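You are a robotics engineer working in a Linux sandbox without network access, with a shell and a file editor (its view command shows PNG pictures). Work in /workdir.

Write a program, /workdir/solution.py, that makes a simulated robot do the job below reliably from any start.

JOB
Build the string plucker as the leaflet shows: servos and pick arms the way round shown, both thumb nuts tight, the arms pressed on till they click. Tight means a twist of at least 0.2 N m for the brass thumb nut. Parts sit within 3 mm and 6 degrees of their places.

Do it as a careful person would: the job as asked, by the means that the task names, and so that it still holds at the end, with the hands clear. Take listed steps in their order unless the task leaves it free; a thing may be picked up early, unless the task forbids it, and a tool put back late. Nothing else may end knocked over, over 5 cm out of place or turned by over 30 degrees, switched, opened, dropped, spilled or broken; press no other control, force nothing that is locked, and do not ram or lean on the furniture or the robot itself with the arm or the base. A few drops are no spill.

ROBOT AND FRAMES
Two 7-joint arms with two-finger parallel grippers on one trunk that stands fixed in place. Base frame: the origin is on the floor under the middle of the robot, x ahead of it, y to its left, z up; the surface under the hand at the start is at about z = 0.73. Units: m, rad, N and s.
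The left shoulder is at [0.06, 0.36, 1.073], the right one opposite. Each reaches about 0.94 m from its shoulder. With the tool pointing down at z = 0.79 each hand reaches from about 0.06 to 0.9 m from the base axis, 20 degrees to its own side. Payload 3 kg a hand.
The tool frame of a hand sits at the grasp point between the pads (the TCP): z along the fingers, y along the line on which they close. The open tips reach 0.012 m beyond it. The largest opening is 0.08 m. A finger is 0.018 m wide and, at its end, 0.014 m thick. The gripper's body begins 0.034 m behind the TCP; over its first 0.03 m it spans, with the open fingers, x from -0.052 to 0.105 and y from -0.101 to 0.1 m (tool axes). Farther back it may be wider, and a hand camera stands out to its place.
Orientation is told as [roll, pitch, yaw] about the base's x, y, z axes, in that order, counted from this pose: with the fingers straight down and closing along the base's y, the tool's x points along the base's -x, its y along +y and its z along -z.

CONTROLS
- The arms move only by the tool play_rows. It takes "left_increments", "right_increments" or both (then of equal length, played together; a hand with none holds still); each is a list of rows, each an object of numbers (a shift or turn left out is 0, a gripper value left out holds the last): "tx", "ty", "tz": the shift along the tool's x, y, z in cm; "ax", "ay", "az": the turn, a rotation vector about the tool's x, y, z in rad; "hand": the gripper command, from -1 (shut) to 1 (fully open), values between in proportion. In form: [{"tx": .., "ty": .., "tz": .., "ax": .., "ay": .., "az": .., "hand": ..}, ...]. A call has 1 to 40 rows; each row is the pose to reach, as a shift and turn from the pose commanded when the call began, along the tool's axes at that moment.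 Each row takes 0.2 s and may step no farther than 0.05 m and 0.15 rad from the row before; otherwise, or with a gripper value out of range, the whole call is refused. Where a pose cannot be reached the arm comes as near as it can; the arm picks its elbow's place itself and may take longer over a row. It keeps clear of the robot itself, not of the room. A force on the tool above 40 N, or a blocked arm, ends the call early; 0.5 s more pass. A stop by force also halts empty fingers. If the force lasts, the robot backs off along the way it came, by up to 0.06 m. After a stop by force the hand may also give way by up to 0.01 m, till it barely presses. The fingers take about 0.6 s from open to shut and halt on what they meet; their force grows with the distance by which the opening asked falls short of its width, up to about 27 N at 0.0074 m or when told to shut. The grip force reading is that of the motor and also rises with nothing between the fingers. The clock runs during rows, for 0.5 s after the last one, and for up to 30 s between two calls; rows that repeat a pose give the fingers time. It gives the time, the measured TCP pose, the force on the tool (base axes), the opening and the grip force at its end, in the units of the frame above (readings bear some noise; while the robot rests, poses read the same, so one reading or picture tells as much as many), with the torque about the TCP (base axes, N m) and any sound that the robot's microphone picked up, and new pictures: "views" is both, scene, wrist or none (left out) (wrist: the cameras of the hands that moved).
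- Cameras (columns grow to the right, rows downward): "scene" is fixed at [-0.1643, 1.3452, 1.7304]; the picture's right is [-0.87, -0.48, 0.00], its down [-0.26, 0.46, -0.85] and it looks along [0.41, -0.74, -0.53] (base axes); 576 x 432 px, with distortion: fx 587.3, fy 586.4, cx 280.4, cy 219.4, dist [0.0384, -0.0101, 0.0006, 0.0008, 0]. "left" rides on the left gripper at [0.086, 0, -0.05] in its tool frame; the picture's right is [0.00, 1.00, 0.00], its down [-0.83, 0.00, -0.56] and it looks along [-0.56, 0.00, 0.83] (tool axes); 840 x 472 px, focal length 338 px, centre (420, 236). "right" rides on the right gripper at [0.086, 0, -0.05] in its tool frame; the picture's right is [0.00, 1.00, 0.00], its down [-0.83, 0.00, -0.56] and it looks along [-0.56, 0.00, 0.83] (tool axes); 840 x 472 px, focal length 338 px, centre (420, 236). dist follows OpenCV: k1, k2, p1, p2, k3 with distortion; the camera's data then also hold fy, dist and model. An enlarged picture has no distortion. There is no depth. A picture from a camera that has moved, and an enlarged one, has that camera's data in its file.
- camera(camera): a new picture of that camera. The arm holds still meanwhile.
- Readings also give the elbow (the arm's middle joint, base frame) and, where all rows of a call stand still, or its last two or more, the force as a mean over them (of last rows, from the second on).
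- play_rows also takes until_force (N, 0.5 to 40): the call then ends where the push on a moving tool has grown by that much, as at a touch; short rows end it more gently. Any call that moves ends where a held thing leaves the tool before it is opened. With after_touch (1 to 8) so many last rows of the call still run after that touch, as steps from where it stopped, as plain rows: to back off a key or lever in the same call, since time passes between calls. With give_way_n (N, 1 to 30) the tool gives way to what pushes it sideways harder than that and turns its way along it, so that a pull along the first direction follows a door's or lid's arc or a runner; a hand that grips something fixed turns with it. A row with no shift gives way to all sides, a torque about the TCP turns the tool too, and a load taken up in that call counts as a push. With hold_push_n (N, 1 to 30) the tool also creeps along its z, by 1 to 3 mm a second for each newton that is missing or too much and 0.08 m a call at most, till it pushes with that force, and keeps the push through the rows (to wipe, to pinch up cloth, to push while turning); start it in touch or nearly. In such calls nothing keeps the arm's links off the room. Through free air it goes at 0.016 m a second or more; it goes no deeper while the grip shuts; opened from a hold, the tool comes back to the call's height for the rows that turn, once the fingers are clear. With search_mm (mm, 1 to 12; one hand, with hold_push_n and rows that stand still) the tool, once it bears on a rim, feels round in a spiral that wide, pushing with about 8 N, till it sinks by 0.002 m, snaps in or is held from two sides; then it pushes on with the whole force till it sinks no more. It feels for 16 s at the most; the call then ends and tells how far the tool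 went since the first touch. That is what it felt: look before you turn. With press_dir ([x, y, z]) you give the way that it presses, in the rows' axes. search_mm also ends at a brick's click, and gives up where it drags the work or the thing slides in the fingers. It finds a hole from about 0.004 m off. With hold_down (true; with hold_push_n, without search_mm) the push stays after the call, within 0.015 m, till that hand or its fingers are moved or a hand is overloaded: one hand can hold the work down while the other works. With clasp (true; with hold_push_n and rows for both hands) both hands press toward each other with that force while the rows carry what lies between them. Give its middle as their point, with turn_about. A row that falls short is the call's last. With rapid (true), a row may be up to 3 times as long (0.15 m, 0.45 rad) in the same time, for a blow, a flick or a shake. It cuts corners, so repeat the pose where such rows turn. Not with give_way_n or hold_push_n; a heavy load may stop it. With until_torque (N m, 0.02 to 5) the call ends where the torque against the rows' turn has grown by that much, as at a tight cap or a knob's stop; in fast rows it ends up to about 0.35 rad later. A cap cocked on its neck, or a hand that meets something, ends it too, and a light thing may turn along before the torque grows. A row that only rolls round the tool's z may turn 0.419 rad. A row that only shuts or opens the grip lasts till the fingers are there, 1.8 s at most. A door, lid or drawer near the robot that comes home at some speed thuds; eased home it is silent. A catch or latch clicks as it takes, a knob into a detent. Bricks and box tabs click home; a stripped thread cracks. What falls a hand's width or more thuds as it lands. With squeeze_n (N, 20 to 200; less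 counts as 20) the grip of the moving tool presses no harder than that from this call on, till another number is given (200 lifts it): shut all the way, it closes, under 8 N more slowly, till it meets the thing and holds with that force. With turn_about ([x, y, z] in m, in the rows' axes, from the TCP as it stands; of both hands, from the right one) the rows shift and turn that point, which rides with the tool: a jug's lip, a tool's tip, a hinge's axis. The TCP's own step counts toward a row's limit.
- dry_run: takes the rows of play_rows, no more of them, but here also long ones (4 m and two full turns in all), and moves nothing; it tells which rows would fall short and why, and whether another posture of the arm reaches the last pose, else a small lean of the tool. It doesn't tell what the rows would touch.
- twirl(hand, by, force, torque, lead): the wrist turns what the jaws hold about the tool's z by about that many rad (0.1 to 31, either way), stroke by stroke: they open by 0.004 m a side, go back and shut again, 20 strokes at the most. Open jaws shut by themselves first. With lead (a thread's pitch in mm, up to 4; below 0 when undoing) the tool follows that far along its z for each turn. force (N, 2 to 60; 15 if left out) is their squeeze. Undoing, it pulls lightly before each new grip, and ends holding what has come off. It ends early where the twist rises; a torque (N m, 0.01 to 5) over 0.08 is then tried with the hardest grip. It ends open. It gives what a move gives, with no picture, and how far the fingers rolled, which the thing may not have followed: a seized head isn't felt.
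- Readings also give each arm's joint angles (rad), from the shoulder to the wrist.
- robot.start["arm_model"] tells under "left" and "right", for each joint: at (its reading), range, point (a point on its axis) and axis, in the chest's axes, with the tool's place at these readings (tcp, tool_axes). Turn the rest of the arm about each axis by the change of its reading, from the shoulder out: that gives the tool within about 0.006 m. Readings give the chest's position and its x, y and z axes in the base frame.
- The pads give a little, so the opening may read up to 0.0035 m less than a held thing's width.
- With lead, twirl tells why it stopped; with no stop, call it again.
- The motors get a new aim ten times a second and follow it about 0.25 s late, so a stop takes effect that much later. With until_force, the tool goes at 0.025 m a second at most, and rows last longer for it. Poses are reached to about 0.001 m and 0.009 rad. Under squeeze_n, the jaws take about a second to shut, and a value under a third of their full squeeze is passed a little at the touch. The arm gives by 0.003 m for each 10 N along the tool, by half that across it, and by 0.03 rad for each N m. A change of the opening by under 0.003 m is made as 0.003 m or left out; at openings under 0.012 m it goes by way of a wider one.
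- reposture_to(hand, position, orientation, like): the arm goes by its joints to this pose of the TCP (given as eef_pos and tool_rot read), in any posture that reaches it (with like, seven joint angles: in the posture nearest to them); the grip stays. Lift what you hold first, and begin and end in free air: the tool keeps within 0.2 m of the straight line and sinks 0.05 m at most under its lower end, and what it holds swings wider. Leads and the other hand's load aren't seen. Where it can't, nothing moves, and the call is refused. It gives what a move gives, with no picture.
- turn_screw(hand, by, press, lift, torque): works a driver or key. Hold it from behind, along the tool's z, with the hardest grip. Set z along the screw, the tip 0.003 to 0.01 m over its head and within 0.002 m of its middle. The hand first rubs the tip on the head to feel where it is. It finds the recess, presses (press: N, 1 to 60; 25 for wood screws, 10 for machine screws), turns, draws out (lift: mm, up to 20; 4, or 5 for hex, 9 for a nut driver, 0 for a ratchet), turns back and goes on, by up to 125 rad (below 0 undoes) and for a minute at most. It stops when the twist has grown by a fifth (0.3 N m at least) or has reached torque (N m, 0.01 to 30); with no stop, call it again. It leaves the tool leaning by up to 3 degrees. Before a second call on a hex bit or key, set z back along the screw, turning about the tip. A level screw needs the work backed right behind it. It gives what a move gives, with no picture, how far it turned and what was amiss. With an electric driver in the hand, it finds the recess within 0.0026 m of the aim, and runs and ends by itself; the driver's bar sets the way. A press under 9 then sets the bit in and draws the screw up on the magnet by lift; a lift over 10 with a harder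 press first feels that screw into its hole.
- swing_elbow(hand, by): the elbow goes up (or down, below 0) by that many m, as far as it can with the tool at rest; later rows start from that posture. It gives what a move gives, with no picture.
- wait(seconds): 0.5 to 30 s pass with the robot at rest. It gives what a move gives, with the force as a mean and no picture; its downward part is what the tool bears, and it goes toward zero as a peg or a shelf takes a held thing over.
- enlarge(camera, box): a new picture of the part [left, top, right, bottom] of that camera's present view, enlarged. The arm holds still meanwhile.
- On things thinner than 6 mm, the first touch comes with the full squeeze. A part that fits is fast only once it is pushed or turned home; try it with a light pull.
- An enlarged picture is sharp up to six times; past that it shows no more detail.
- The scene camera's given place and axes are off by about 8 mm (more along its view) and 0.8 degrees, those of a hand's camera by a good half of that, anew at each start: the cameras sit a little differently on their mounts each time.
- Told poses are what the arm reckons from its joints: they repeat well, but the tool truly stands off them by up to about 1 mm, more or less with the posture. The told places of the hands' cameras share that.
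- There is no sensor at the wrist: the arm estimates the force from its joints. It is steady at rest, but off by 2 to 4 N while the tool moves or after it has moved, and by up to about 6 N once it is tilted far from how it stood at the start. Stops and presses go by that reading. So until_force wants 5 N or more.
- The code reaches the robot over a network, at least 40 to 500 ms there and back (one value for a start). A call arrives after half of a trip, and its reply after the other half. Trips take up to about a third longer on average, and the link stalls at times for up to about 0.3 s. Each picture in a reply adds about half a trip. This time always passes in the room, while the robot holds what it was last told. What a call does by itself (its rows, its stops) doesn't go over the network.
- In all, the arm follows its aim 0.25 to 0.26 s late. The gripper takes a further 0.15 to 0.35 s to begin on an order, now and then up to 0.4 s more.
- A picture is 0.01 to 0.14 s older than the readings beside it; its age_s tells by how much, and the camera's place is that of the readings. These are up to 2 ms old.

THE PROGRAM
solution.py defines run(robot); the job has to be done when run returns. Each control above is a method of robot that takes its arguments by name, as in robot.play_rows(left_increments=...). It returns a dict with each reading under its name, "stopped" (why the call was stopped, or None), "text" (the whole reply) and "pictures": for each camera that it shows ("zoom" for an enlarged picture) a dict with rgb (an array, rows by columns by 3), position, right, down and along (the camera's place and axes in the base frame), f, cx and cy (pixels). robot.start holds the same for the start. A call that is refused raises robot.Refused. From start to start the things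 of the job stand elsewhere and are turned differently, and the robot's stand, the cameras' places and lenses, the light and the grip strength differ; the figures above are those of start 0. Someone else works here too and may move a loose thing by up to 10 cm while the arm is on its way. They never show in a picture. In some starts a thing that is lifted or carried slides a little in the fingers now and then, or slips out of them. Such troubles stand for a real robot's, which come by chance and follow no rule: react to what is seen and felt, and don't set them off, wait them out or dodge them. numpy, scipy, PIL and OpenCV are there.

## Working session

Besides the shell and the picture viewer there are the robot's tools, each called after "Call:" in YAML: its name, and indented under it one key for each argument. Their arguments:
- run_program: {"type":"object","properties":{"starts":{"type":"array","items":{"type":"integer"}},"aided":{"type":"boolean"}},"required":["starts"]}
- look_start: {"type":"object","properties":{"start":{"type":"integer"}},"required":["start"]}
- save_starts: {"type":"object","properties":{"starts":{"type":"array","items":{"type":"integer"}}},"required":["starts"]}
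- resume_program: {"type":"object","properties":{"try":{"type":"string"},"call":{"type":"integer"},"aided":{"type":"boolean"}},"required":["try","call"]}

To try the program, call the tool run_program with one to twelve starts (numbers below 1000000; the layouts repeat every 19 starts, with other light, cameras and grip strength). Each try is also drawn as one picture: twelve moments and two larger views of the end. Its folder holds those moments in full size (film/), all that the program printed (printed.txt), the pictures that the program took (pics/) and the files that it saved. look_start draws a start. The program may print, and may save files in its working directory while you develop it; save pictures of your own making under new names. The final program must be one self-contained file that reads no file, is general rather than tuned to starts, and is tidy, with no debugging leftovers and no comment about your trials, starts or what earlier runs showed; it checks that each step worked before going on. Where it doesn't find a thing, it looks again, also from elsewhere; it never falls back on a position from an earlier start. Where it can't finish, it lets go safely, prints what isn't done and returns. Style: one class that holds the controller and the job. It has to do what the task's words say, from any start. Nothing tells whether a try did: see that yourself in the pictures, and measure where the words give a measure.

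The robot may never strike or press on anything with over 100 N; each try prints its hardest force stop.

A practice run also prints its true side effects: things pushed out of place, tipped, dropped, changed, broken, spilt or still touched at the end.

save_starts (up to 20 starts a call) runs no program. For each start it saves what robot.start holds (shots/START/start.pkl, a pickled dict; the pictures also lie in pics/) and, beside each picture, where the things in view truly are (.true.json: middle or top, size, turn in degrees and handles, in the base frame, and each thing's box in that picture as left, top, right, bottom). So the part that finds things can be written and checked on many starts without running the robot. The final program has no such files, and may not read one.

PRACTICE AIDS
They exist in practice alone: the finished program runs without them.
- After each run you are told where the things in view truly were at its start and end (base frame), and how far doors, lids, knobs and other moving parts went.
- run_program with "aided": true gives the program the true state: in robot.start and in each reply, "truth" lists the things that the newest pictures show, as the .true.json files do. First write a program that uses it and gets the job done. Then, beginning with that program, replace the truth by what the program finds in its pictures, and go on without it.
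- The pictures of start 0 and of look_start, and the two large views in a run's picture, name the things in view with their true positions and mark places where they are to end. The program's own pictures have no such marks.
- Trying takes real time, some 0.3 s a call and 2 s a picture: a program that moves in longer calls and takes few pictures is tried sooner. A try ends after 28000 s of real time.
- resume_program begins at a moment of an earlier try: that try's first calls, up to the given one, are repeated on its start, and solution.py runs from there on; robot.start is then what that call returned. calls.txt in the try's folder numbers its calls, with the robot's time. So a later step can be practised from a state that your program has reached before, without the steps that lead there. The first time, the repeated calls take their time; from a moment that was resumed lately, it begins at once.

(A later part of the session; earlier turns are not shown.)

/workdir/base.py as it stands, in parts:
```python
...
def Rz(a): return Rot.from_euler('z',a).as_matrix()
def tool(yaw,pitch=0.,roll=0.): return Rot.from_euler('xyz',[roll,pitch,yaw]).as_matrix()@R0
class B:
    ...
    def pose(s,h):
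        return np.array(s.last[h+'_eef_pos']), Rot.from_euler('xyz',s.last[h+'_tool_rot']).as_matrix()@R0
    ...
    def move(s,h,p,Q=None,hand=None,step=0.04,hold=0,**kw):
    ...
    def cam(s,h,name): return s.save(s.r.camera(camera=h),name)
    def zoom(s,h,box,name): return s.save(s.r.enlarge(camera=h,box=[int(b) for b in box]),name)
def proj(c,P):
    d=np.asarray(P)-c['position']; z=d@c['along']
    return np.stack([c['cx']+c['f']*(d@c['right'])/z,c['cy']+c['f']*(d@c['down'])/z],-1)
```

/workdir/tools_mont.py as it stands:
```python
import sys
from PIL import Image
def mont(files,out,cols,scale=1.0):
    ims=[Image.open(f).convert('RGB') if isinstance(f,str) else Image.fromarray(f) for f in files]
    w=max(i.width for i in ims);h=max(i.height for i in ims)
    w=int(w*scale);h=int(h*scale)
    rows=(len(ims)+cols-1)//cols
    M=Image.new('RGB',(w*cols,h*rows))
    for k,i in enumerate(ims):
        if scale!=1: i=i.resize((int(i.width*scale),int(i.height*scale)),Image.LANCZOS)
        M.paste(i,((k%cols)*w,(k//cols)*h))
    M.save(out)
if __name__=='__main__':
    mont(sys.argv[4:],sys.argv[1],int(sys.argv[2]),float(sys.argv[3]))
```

View /workdir/v/a.png

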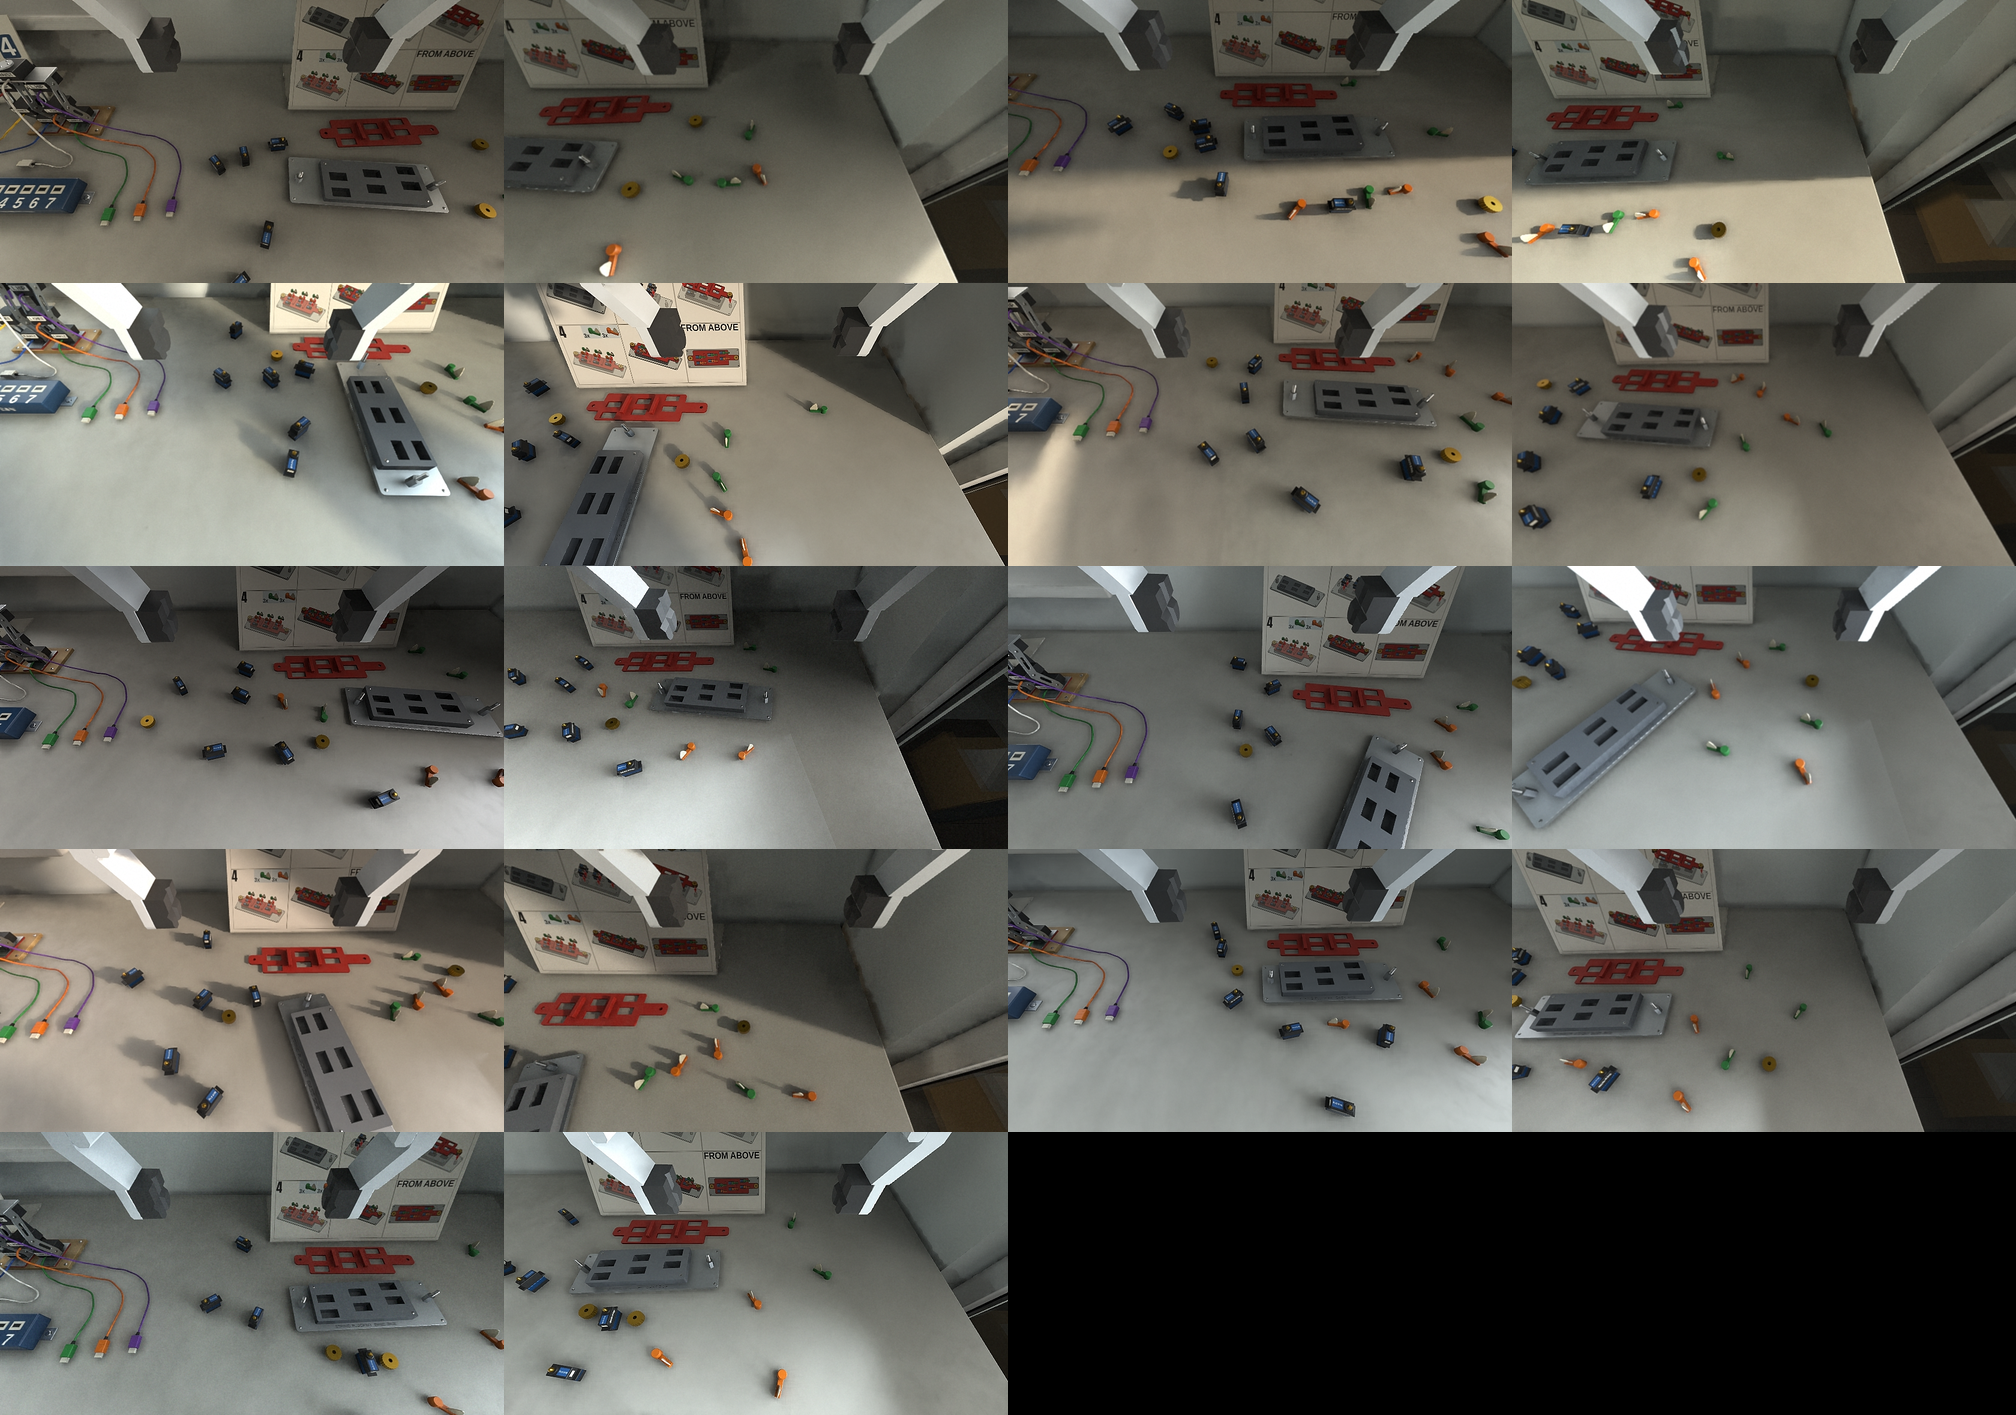

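View /workdir/v/b.png

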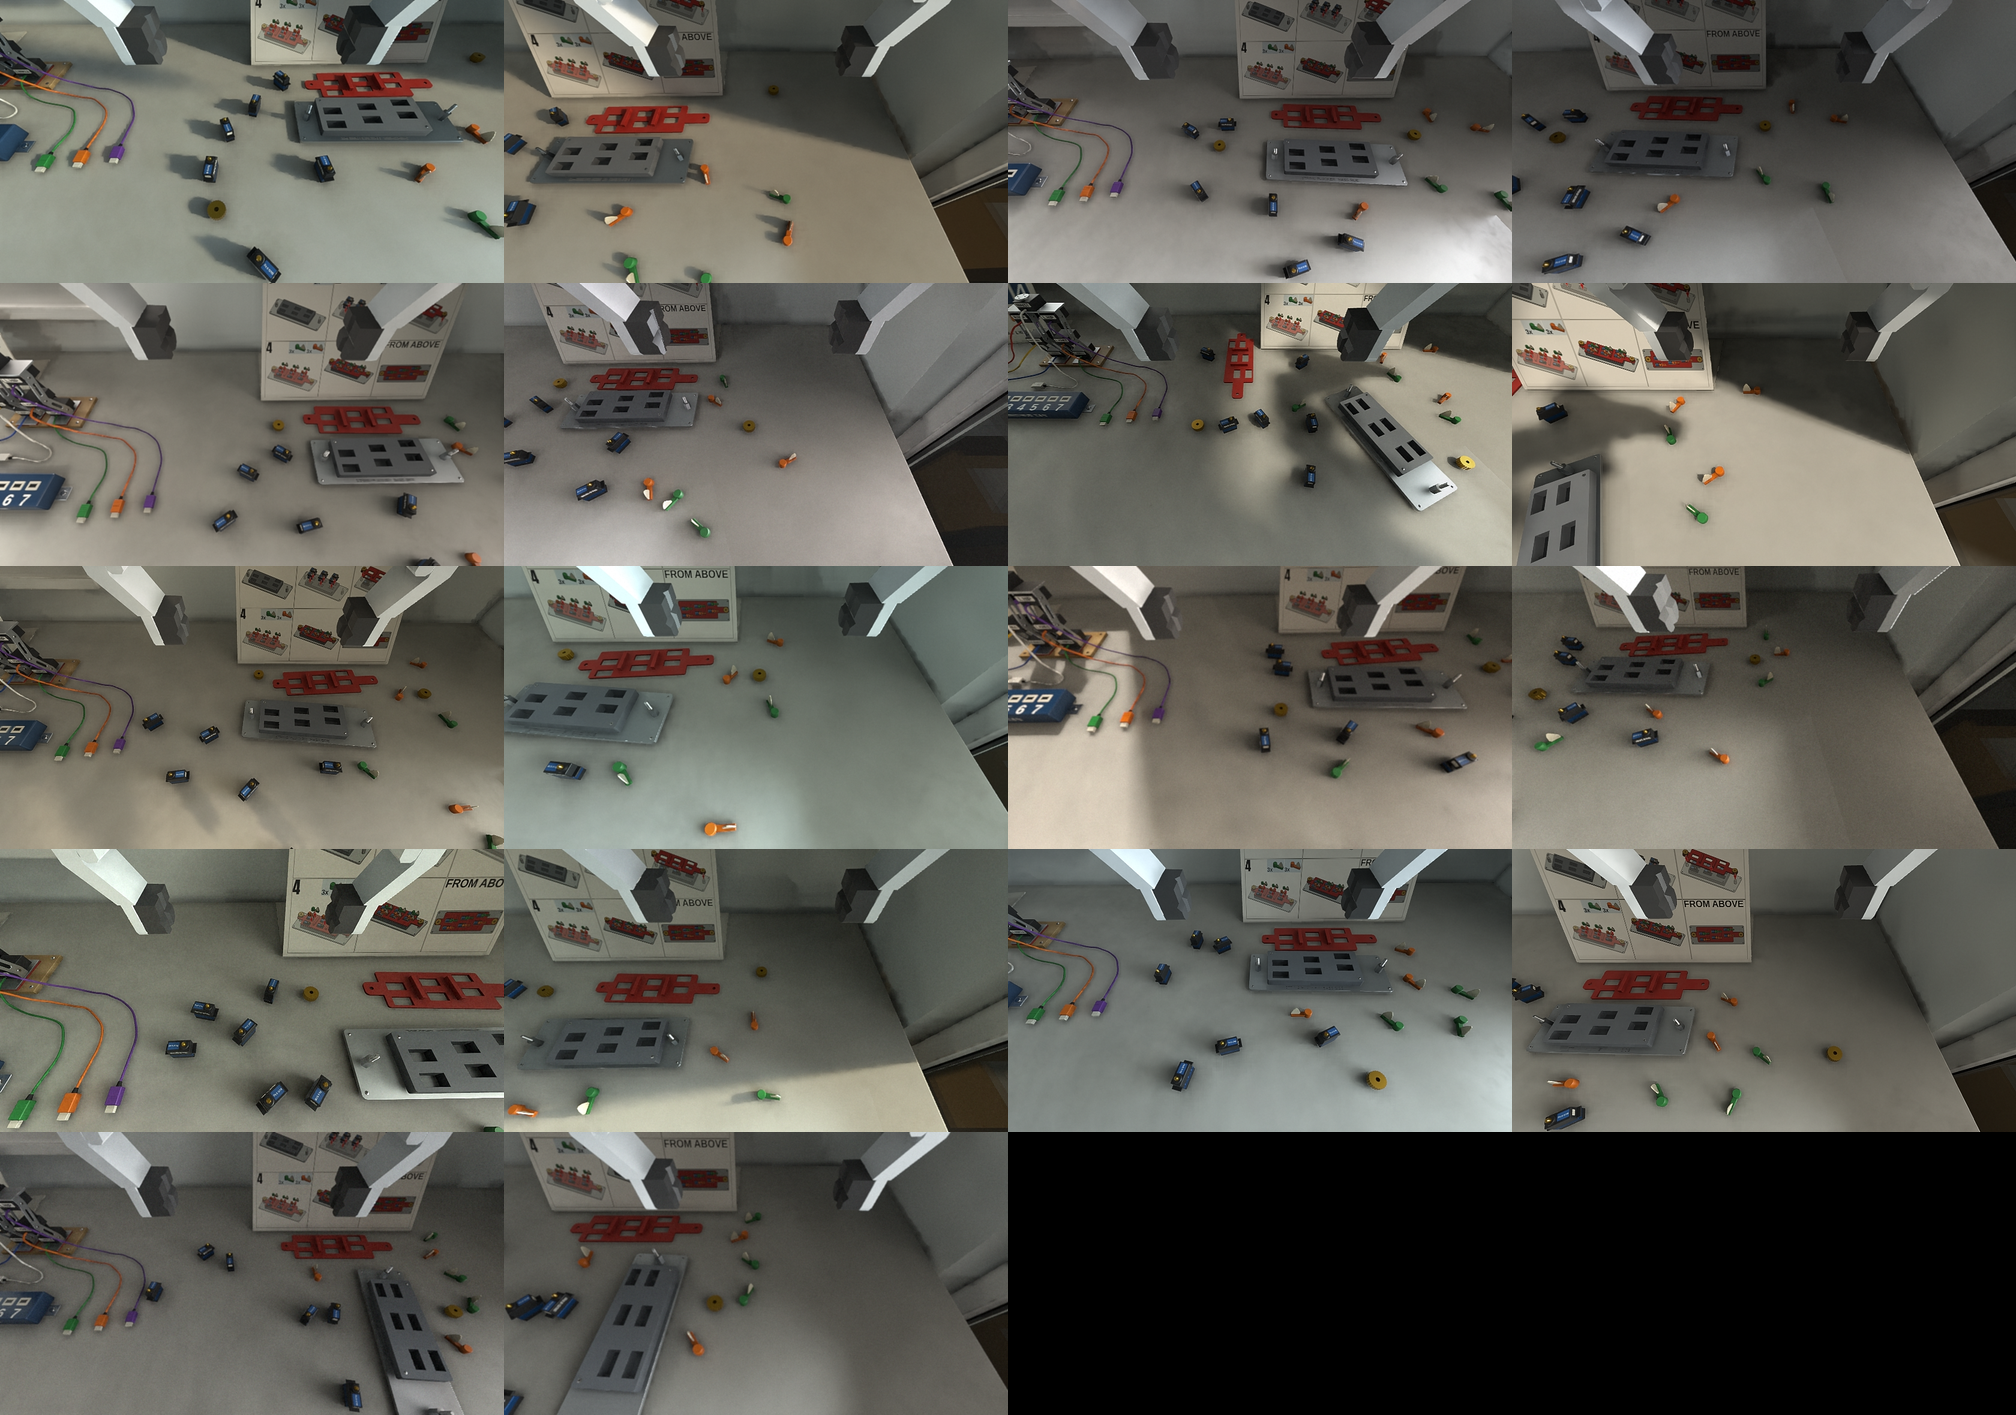

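Call:
save_starts:
  starts: [19,22,24,28,31,32,43,62]

```text
shots/19: start.pkl, pics/000_scene.true.json, pics/000_right.true.json, pics/000_left.true.json
shots/22: start.pkl, pics/000_scene.true.json, pics/000_right.true.json, pics/000_left.true.json
shots/24: start.pkl, pics/000_scene.true.json, pics/000_right.true.json, pics/000_left.true.json
shots/28: start.pkl, pics/000_scene.true.json, pics/000_right.true.json, pics/000_left.true.json
shots/31: start.pkl, pics/000_scene.true.json, pics/000_right.true.json, pics/000_left.true.json
shots/32: start.pkl, pics/000_scene.true.json, pics/000_right.true.json, pics/000_left.true.json
shots/43: start.pkl, pics/000_scene.true.json, pics/000_right.true.json, pics/000_left.true.json
shots/62: start.pkl, pics/000_scene.true.json, pics/000_right.true.json, pics/000_left.true.json
```

```bash
cd /workdir; python3 - <<'E'
import json,pickle
for s in [0,19,3,22,5,24,43,62,9,28,12,31,13,32]:
    d=pickle.load(open(f'/workdir/shots/{s}/start.pkl','rb'))
    t=json.load(open(f'/workdir/shots/{s}/pics/000_scene.true.json'))['things']
    print(s,d['left_eef_pos'],d['right_eef_pos'],d['pictures']['scene']['position'],len(t))
    print('   ',[(x['centre'][0],x['centre'][1],int(x['yaw'])) for x in t][:9],t[0]['foot_top_z'])
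E
```

```text
0 [0.4618, 0.2984, 1.0171] [0.6414, -0.2074, 0.9804] [-0.1643  1.3452  1.7304] 16
    [(0.645, 0.105, -83), (0.775, 0.11, -90), (0.516, 0.178, -1), (0.511, 0.398, 42), (0.439, 0.143, 69), (0.782, 0.307, -139), (0.6, 0.351, 83), (0.678, 0.441, 127), (0.529, -0.128, 66)] [0.73, 0.776]
19 [0.5736, 0.3588, 1.0149] [0.6117, -0.1037, 1.0525] [0.1626 0.8942 1.0802] 16
    [(0.645, 0.105, -83), (0.775, 0.11, -90), (0.516, 0.178, -1), (0.511, 0.398, 42), (0.439, 0.143, 69), (0.782, 0.307, -139), (0.6, 0.351, 83), (0.678, 0.441, 127), (0.529, -0.128, 66)] [0.73, 0.776]
3 [0.5325, 0.3291, 0.9767] [0.6664, -0.1635, 1.0412] [0.5164 0.1125 1.8012] 16
    [(0.666, 0.094, 0), (0.871, 0.09, -91), (0.567, 0.268, -15), (0.753, 0.289, -144), (0.778, 0.218, 66), (0.922, 0.367, 149), (0.75, 0.386, -133), (0.63, 0.248, 132), (0.64, -0.103, 72)] [0.73, 0.776]
22 [0.525, 0.3261, 1.0132] [0.6154, -0.1297, 1.066] [0.4894 0.7951 1.3814] 16
    [(0.666, 0.094, 0), (0.871, 0.09, -91), (0.567, 0.268, -15), (0.753, 0.289, -144), (0.778, 0.218, 66), (0.922, 0.367, 149), (0.75, 0.386, -133), (0.63, 0.248, 132), (0.64, -0.103, 72)] [0.73, 0.776]
5 [0.5872, 0.2236, 1.0443] [0.5295, -0.2214, 1.0805] [0.3893 0.9079 1.1499] 16
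    [(0.739, -0.12, -96), (0.873, 0.035, -89), (0.563, 0.017, -70), (0.85, 0.243, 61), (0.641, 0.295, 104), (0.798, 0.391, 36), (0.639, 0.169, 30), (0.771, 0.253, 60), (0.762, 0.161, -160)] [0.73, 0.776]
24 [0.5838, 0.2666, 1.0361] [0.6433, -0.2582, 0.976] [0.2414 0.9401 1.7221] 16
    [(0.739, -0.12, -96), (0.873, 0.036, -89), (0.563, 0.017, -70), (0.85, 0.244, 61), (0.641, 0.296, 104), (0.798, 0.391, 36), (0.639, 0.169, 30), (0.771, 0.253, 60), (0.762, 0.161, -160)] [0.73, 0.776]
43 [0.5564, 0.2476, 1.0094] [0.5127, -0.2298, 1.0462] [ 0.5314 -0.1673  1.7638] 16
    [(0.739, -0.12, -96), (0.873, 0.036, -89), (0.563, 0.017, -70), (0.85, 0.244, 61), (0.641, 0.296, 104), (0.798, 0.391, 36), (0.639, 0.169, 30), (0.771, 0.253, 60), (0.762, 0.161, -160)] [0.73, 0.776]
62 [0.5222, 0.1639, 1.0229] [0.6027, -0.3185, 1.0218] [0.3349 0.6812 1.464 ] 16
    [(0.739, -0.12, -96), (0.873, 0.036, -89), (0.563, 0.017, -70), (0.85, 0.244, 61), (0.641, 0.296, 104), (0.798, 0.391, 36), (0.639, 0.169, 30), (0.771, 0.253, 60), (0.762, 0.161, -160)] [0.73, 0.776]
9 [0.6646, 0.2001, 1.052] [0.6049, -0.2458, 1.0238] [ 0.2375 -0.2672  2.1114] 16
    [(0.758, -0.025, -87), (0.875, -0.04, -90), (0.564, 0.039, 82), (0.913, 0.219, -124), (0.648, 0.008, 6), (0.756, 0.279, 122), (0.517, 0.15, 136), (0.726, 0.191, 155), (0.551, -0.28, 163)] [0.73, 0.776]
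28 [0.5659, 0.2903, 0.9792] [0.4961, -0.2489, 0.9997] [ 0.4596 -0.0611  1.8214] 16
    [(0.758, -0.025, -87), (0.875, -0.04, -90), (0.564, 0.039, 82), (0.913, 0.219, -124), (0.648, 0.008, 6), (0.756, 0.279, 122), (0.517, 0.15, 136), (0.726, 0.191, 155), (0.551, -0.28, 163)] [0.73, 0.776]
12 [0.6775, 0.1716, 1.0762] [0.5647, -0.3778, 1.0544] [0.5274 0.5968 1.3317] 16
    [(0.768, -0.1, -89), (0.875, -0.09, -90), (0.581, -0.095, -58), (0.736, 0.18, -117), (0.65, 0.218, -55), (0.643, 0.075, -76), (0.676, -0.105, 153), (0.777, 0.11, -122), (0.641, -0.443, -60)] [0.73, 0.776]
31 [0.5395, 0.1351, 1.0294] [0.4149, -0.3428, 1.0103] [ 0.3873 -0.5451  1.5779] 16
    [(0.768, -0.1, -89), (0.875, -0.09, -90), (0.581, -0.095, -58), (0.736, 0.18, -117), (0.65, 0.218, -55), (0.643, 0.075, -76), (0.676, -0.105, 153), (0.777, 0.11, -122), (0.641, -0.443, -60)] [0.73, 0.776]
13 [0.4347, 0.3228, 1.0597] [0.6546, -0.2148, 1.0078] [0.3272 0.8408 1.3555] 16
    [(0.572, 0.062, -155), (0.823, 0.381, -179), (0.601, 0.209, 6), (0.612, 0.318, -146), (0.806, 0.206, 129), (0.838, 0.471, -116), (0.596, 0.39, -65), (0.481, 0.229, -9), (0.835, -0.03, 153)] [0.73, 0.776]
32 [0.4558, 0.29, 1.0325] [0.6627, -0.1699, 1.0022] [0.4503 0.6713 1.6064] 16
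    [(0.572, 0.062, -155), (0.823, 0.38, -179), (0.601, 0.208, 6), (0.613, 0.317, -146), (0.806, 0.206, 129), (0.838, 0.471, -116), (0.596, 0.39, -65), (0.481, 0.229, -9), (0.835, -0.03, 153)] [0.73, 0.776]
```

Call:
look_start:
  start: 4

```text
time_s: 0.0
left_eef_pos: [0.5132, 0.1975, 0.9945]
left_tool_rot: [0.0, 0.0, 0.0]
left_wrist_force: [0.0, 0.0, 0.0]
left_wrist_torque: [0.0, 0.0, 0.0]
left_opening: 0.08
left_gripper_force: 0.1
left_joint angles: [0.269, -0.096, 0.075, 2.395, 0.01, 0.843, 0.335]
left_elbow: [0.1079, 0.3401, 1.3949]
right_eef_pos: [0.5156, -0.2404, 1.0572]
right_tool_rot: [0.0, -0.002, 0.002]
right_wrist_force: [0.0, 0.0, 0.0]
right_wrist_torque: [0.0, 0.0, 0.0]
right_opening: 0.08
right_gripper_force: 0.0
right_joint angles: [0.131, -0.215, 0.12, 2.347, 0.03, 1.007, 0.232]
right_elbow: [0.072, -0.349, 1.3989]
chest position: [-0.0, 0.0, 1.073]
chest axes: [[1.0, 0.0004, 0.0], [-0.0004, 1.0, 0.0], [0.0, 0.0, 1.0]]
pictures: runs/004_start4/pics/000_scene.png, runs/004_start4/pics/000_right.png, runs/004_start4/pics/000_left.png
```

View /workdir/runs/004_start4/pics/000_scene.png

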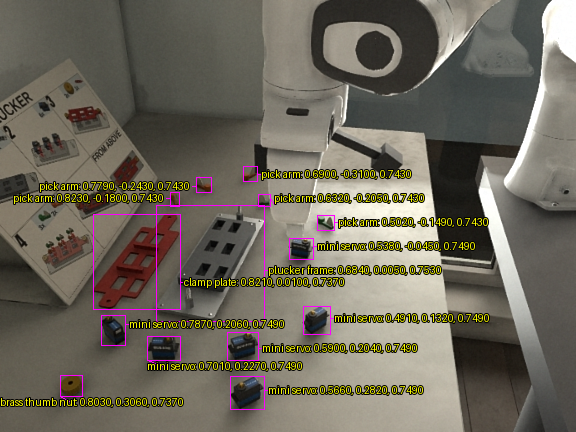

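```bash
cd /workdir; cat >> base.py <<'E'
CAMP=np.array([0.086,0,-0.05])
def lookat(P,yaw,pitch,dist,ang=0.45,roll=0.):
    Q=tool(yaw,pitch,roll); d=Q@np.array([-np.sin(ang),0,np.cos(ang)])
    return np.array(P)-d*dist-Q@CAMP,Q
def nomcam(b,h):
    p,Q=b.pose(h); a=np.radians(34.25)
    return dict(position=p+Q@CAMP,right=Q[:,1],down=Q@[-np.cos(a),0,-np.sin(a)],along=Q@[-np.sin(a),0,np.cos(a)],f=337.6,cx=420,cy=236)
def zoomat(b,h,P,size,name):
    c=nomcam(b,h); u=proj(c,P); z=(np.array(P)-c['position'])@c['along']
    hh=min(236,max(40,337.6*size/z/2)); w=hh*840/472
    x=np.clip(u[0],w,840-w);y=np.clip(u[1],hh,472-hh)
    return b.zoom(h,[x-w,y-hh,x+w,y+hh],name)
E
cat > e2.py <<'E'
def run(robot):
    b=B(robot); t0=time.time()
    b.move('right',[0.45,-0.35,1.05],tool(0))
    F=[0.645,0.105,0.75]
    for i,(yaw,pitch,roll,dist,ang) in enumerate([(0.12,0.4,0,0.2,0.45),(0.12,-0.2,0,0.2,0.5),(-1.4,0.2,0,0.25,0.45),(-2.8,0.0,0,0.2,0.45),(1.2,0.2,0,0.25,0.45),(0.12,0.2,-0.5,0.22,0.45)]):
        p,Q=lookat(F,yaw,pitch,dist,ang,roll)
        if i==4: b.move('left',p,tool(-0.8))
        b.move('left',p,Q,hold=3); b.cam('left',f'fr{i}')
        if i in(0,1,3):
            for j,dx in enumerate([-0.1,0,0.1]):
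                zoomat(b,'left',np.array(F)+Rz(np.radians(-83))@[dx,0,0],0.11,f'fr{i}_{j}')
    b.move('left',[0.55,0.2,0.95],tool(0))
    for name,P,y0,size in [('sv',[0.511,0.398,0.749],42,0.06),('arm',[0.44,0.074,0.743],98-90,0.05)]:
        for i,(yaw,pitch) in enumerate([(0,0.45),(0,-0.25),(-45,-0.25),(-90,-0.25),(-135,0),(-180,-0.25)]):
            p,Q=lookat(P,np.radians(y0+yaw),pitch,0.17 if i==0 else 0.2,0.45 if i==0 else 0.85)
            b.move('left',p,Q,hold=3); zoomat(b,'left',P,size,f'{name}{i}')
            if name=='arm' and i in(0,1,3): zoomat(b,'left',[0.507,0.082,0.737],0.04,f'nut{i}')
        b.move('left',[0.5,0.25,0.95],tool(-1.2))
    P=np.array([0.775,0.11,0.735])
    for i,(pitch,ang) in enumerate([(0,0.3),(-0.2,0.6)]):
        p,Q=lookat(P,0,pitch,0.24,ang)
        b.move('left',p,Q,hold=3); b.cam('left',f'pl{i}')
        for j,dy in enumerate([0.08,-0.08]): zoomat(b,'left',P+[0,dy,0],0.10,f'pl{i}_{j}')
    b.move('left',[0.70,0.11,1.0],tool(0,-0.55),hold=3); b.cam('left','leaf')
    for i,x in enumerate([240,385,530]):
        for j,y in enumerate([130,270]): b.zoom('left',[x-130,y-73,x+130,y+73],f'leaf_{i}{j}')
    G=np.array([0.55,-0.1,1.0])
    b.move('left',[0.55,0.3,1.0],tool(0))
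    p,Q=lookat(G+[0,0,0.03],-np.pi/2,-1.1,0.4,np.pi/2-1.1); b.move('left',p,Q,hold=3)
    for i,(yaw,hand) in enumerate([(0,1),(np.pi/2,1),(np.pi/2,-0.6),(np.pi/2,-1)]):
        r=b.move('right',G,tool(yaw),hand=hand,hold=6); print(r['text'])
        zoomat(b,'left',G+[0,0,0.06],0.2,f'gr{i}'); zoomat(b,'left',G+[0,0,0.015],0.08,f'grz{i}')
    print('real',time.time()-t0)
E
cat base.py e2.py > solution.py
```

```text
(no output)
```

Call:
run_program:
  starts: [0]
  aided: true

```text
start 0: the program ran to its end; ended at 117 s after 83 calls; force stops 1, the hardest at 40 N; side effects: none; picture: runs/005_start0/film.png
truly, at the start (base frame, m): plucker frame middle [0.645, 0.105, 0.753], turned -83.0 degrees; clamp plate middle [0.775, 0.11, 0.737], turned -90.0 degrees; mini servo middle [0.516, 0.178, 0.749], turned -1.0 degrees; mini servo middle [0.511, 0.398, 0.749], turned 42.0 degrees; mini servo middle [0.439, 0.143, 0.749], turned 69.0 degrees; mini servo middle [0.782, 0.307, 0.749], turned -139.0 degrees; mini servo middle [0.6, 0.351, 0.749], turned 83.0 degrees; mini servo middle [0.678, 0.441, 0.749], turned 127.0 degrees; pick arm middle [0.529, -0.128, 0.743], turned 66.0 degrees; pick arm middle [0.704, -0.117, 0.743], turned 108.0 degrees; pick arm middle [0.61, -0.109, 0.743], turned -137.0 degrees; pick arm middle [0.795, -0.077, 0.743], turned 65.0 degrees; pick arm middle [0.44, 0.074, 0.743], turned 98.0 degrees; pick arm middle [0.781, -0.21, 0.743], turned -73.0 degrees; brass thumb nut middle [0.507, 0.082, 0.737], turned 149.0 degrees; brass thumb nut middle [0.67, -0.273, 0.737], turned -21.0 degrees
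truly, at the end (base frame, m): plucker frame middle [0.645, 0.105, 0.753], turned -83.0 degrees; clamp plate middle [0.775, 0.11, 0.737], turned -90.0 degrees; mini servo middle [0.516, 0.178, 0.749], turned -1.0 degrees; mini servo middle [0.511, 0.398, 0.749], turned 42.0 degrees; mini servo middle [0.439, 0.143, 0.749], turned 69.0 degrees; mini servo middle [0.782, 0.307, 0.749], turned -139.0 degrees; mini servo middle [0.6, 0.351, 0.749], turned 83.0 degrees; mini servo middle [0.678, 0.441, 0.749], turned 127.0 degrees; pick arm middle [0.529, -0.128, 0.743], turned 66.0 degrees; pick arm middle [0.704, -0.117, 0.743], turned 108.0 degrees; pick arm middle [0.61, -0.109, 0.743], turned -137.0 degrees; pick arm middle [0.795, -0.077, 0.743], turned 65.0 degrees; pick arm middle [0.44, 0.074, 0.743], turned 98.0 degrees; pick arm middle [0.781, -0.21, 0.743], turned -73.0 degrees; brass thumb nut middle [0.507, 0.082, 0.737], turned 149.0 degrees; brass thumb nut middle [0.67, -0.273, 0.737], turned -21.0 degrees
force: 0.1
left_joint angles: [-0.534, -0.065, 0.473, 2.286, 1.185, 1.356, -2.208]
left_elbow: [0.1251, 0.3541, 1.393]
right_eef_pos: [0.5497, -0.0996, 1.0]
right_tool_rot: [0.0, 0.002, 1.571]
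right_wrist_force: [0.6, 1.7, 0.9]
right_mean force: [0.49, 1.66, 0.98]
right_wrist_torque: [-0.15, 0.2, -0.17]
right_opening: 0.08
right_gripper_force: 0.1
right_joint angles: [0.176, 0.106, 0.318, 2.135, -0.044, 0.908, -1.052]
right_elbow: [0.165, -0.3151, 1.3791]
right joints allow a turn about the tool's z of: [3.142, -2.618]
chest position: [-0.0001, -0.0001, 1.0731]
chest axes: [[1.0, 0.0, 0.0], [0.0, 1.0, 0.0], [0.0, 0.0, 1.0]]
stops so far: 1, the hardest at 40 N
time_s: 112.1
left_eef_pos: [0.549, 0.2191, 1.0846]
left_tool_rot: [0.012, -1.107, -1.585]
left_wrist_force: [-0.4, 3.4, 1.7]
left_mean force: [-0.39, 3.47, 1.72]
left_wrist_torque: [0.03, 0.14, -0.16]
left_opening: 0.08
left_gripper_force: 0.1
left_joint angles: [-0.534, -0.065, 0.473, 2.286, 1.185, 1.356, -2.208]
left_elbow: [0.1251, 0.3541, 1.393]
right_eef_pos: [0.5497, -0.0996, 1.0]
right_tool_rot: [0.0, 0.002, 1.571]
right_wrist_force: [0.4, 1.7, 0.9]
right_mean force: [0.47, 1.7, 1.02]
right_wrist_torque: [-0.15, 0.17, -0.17]
right_opening: 0.0161
right_gripper_force: 0.1
right_joint angles: [0.176, 0.106, 0.318, 2.135, -0.044, 0.908, -1.052]
right_elbow: [0.165, -0.3151, 1.3791]
right joints allow a turn about the tool's z of: [3.142, -2.618]
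chest position: [-0.0001, -0.0001, 1.0731]
chest axes: [[1.0, 0.0, 0.0], [0.0, 1.0, 0.0], [0.0, 0.0, 1.0]]
stops so far: 1, the hardest at 40 N
time_s: 115.9
left_eef_pos: [0.549, 0.2191, 1.0846]
left_tool_rot: [0.012, -1.107, -1.585]
left_wrist_force: [-0.3, 3.5, 1.7]
left_mean force: [-0.39, 3.45, 1.74]
left_wrist_torque: [0.03, 0.14, -0.17]
left_opening: 0.08
left_gripper_force: 0.0
left_joint angles: [-0.534, -0.065, 0.473, 2.286, 1.185, 1.356, -2.208]
left_elbow: [0.1251, 0.3541, 1.393]
right_eef_pos: [0.5498, -0.0996, 1.0]
right_tool_rot: [0.0, 0.002, 1.571]
right_wrist_force: [0.4, 1.7, 0.9]
right_mean force: [0.47, 1.7, 1.0]
right_wrist_torque: [-0.15, 0.17, -0.17]
right_opening: 0.0
right_gripper_force: 20.9
right_joint angles: [0.176, 0.106, 0.318, 2.135, -0.044, 0.908, -1.052]
right_elbow: [0.165, -0.3151, 1.3791]
right joints allow a turn about the tool's z of: [3.142, -2.618]
chest position: [-0.0001, -0.0001, 1.0731]
chest axes: [[1.0, 0.0, 0.0], [0.0, 1.0, 0.0], [0.0, 0.0, 1.0]]
stops so far: 1, the hardest at 40 N
real 117.05426073074341
```

```bash
cd /workdir; ls runs; d=$(ls -d runs/*_start0 | tail -1); grep STOP $d/printed.txt; cat > vw.py <<'E'
import sys,numpy as np
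from PIL import Image
from tools_mont import mont
out,cols,scale,gam=sys.argv[1],int(sys.argv[2]),float(sys.argv[3]),float(sys.argv[4])
f=lambda n:(255*(np.array(Image.open(n).convert('RGB').rotate(180))/255.)**gam).astype(np.uint8)
mont([f(n) for n in sys.argv[5:]],out,cols,scale)
E
python3 vw.py v/a.png 2 1 0.55 $d/sv?.png; python3 vw.py v/b.png 2 1 0.7 $d/arm?.png $d/nut[01].png;  python3 vw.py v/c.png 2 1 0.7 $d/gr[01].png $d/grz?.png;
```

```text
002_start0
004_start4
005_start0
STOP stopped in row 5 (left hand): the force on the tool passed its limit at 40 N (the readings are from after the stop); the commanded pose is now the measured one
```

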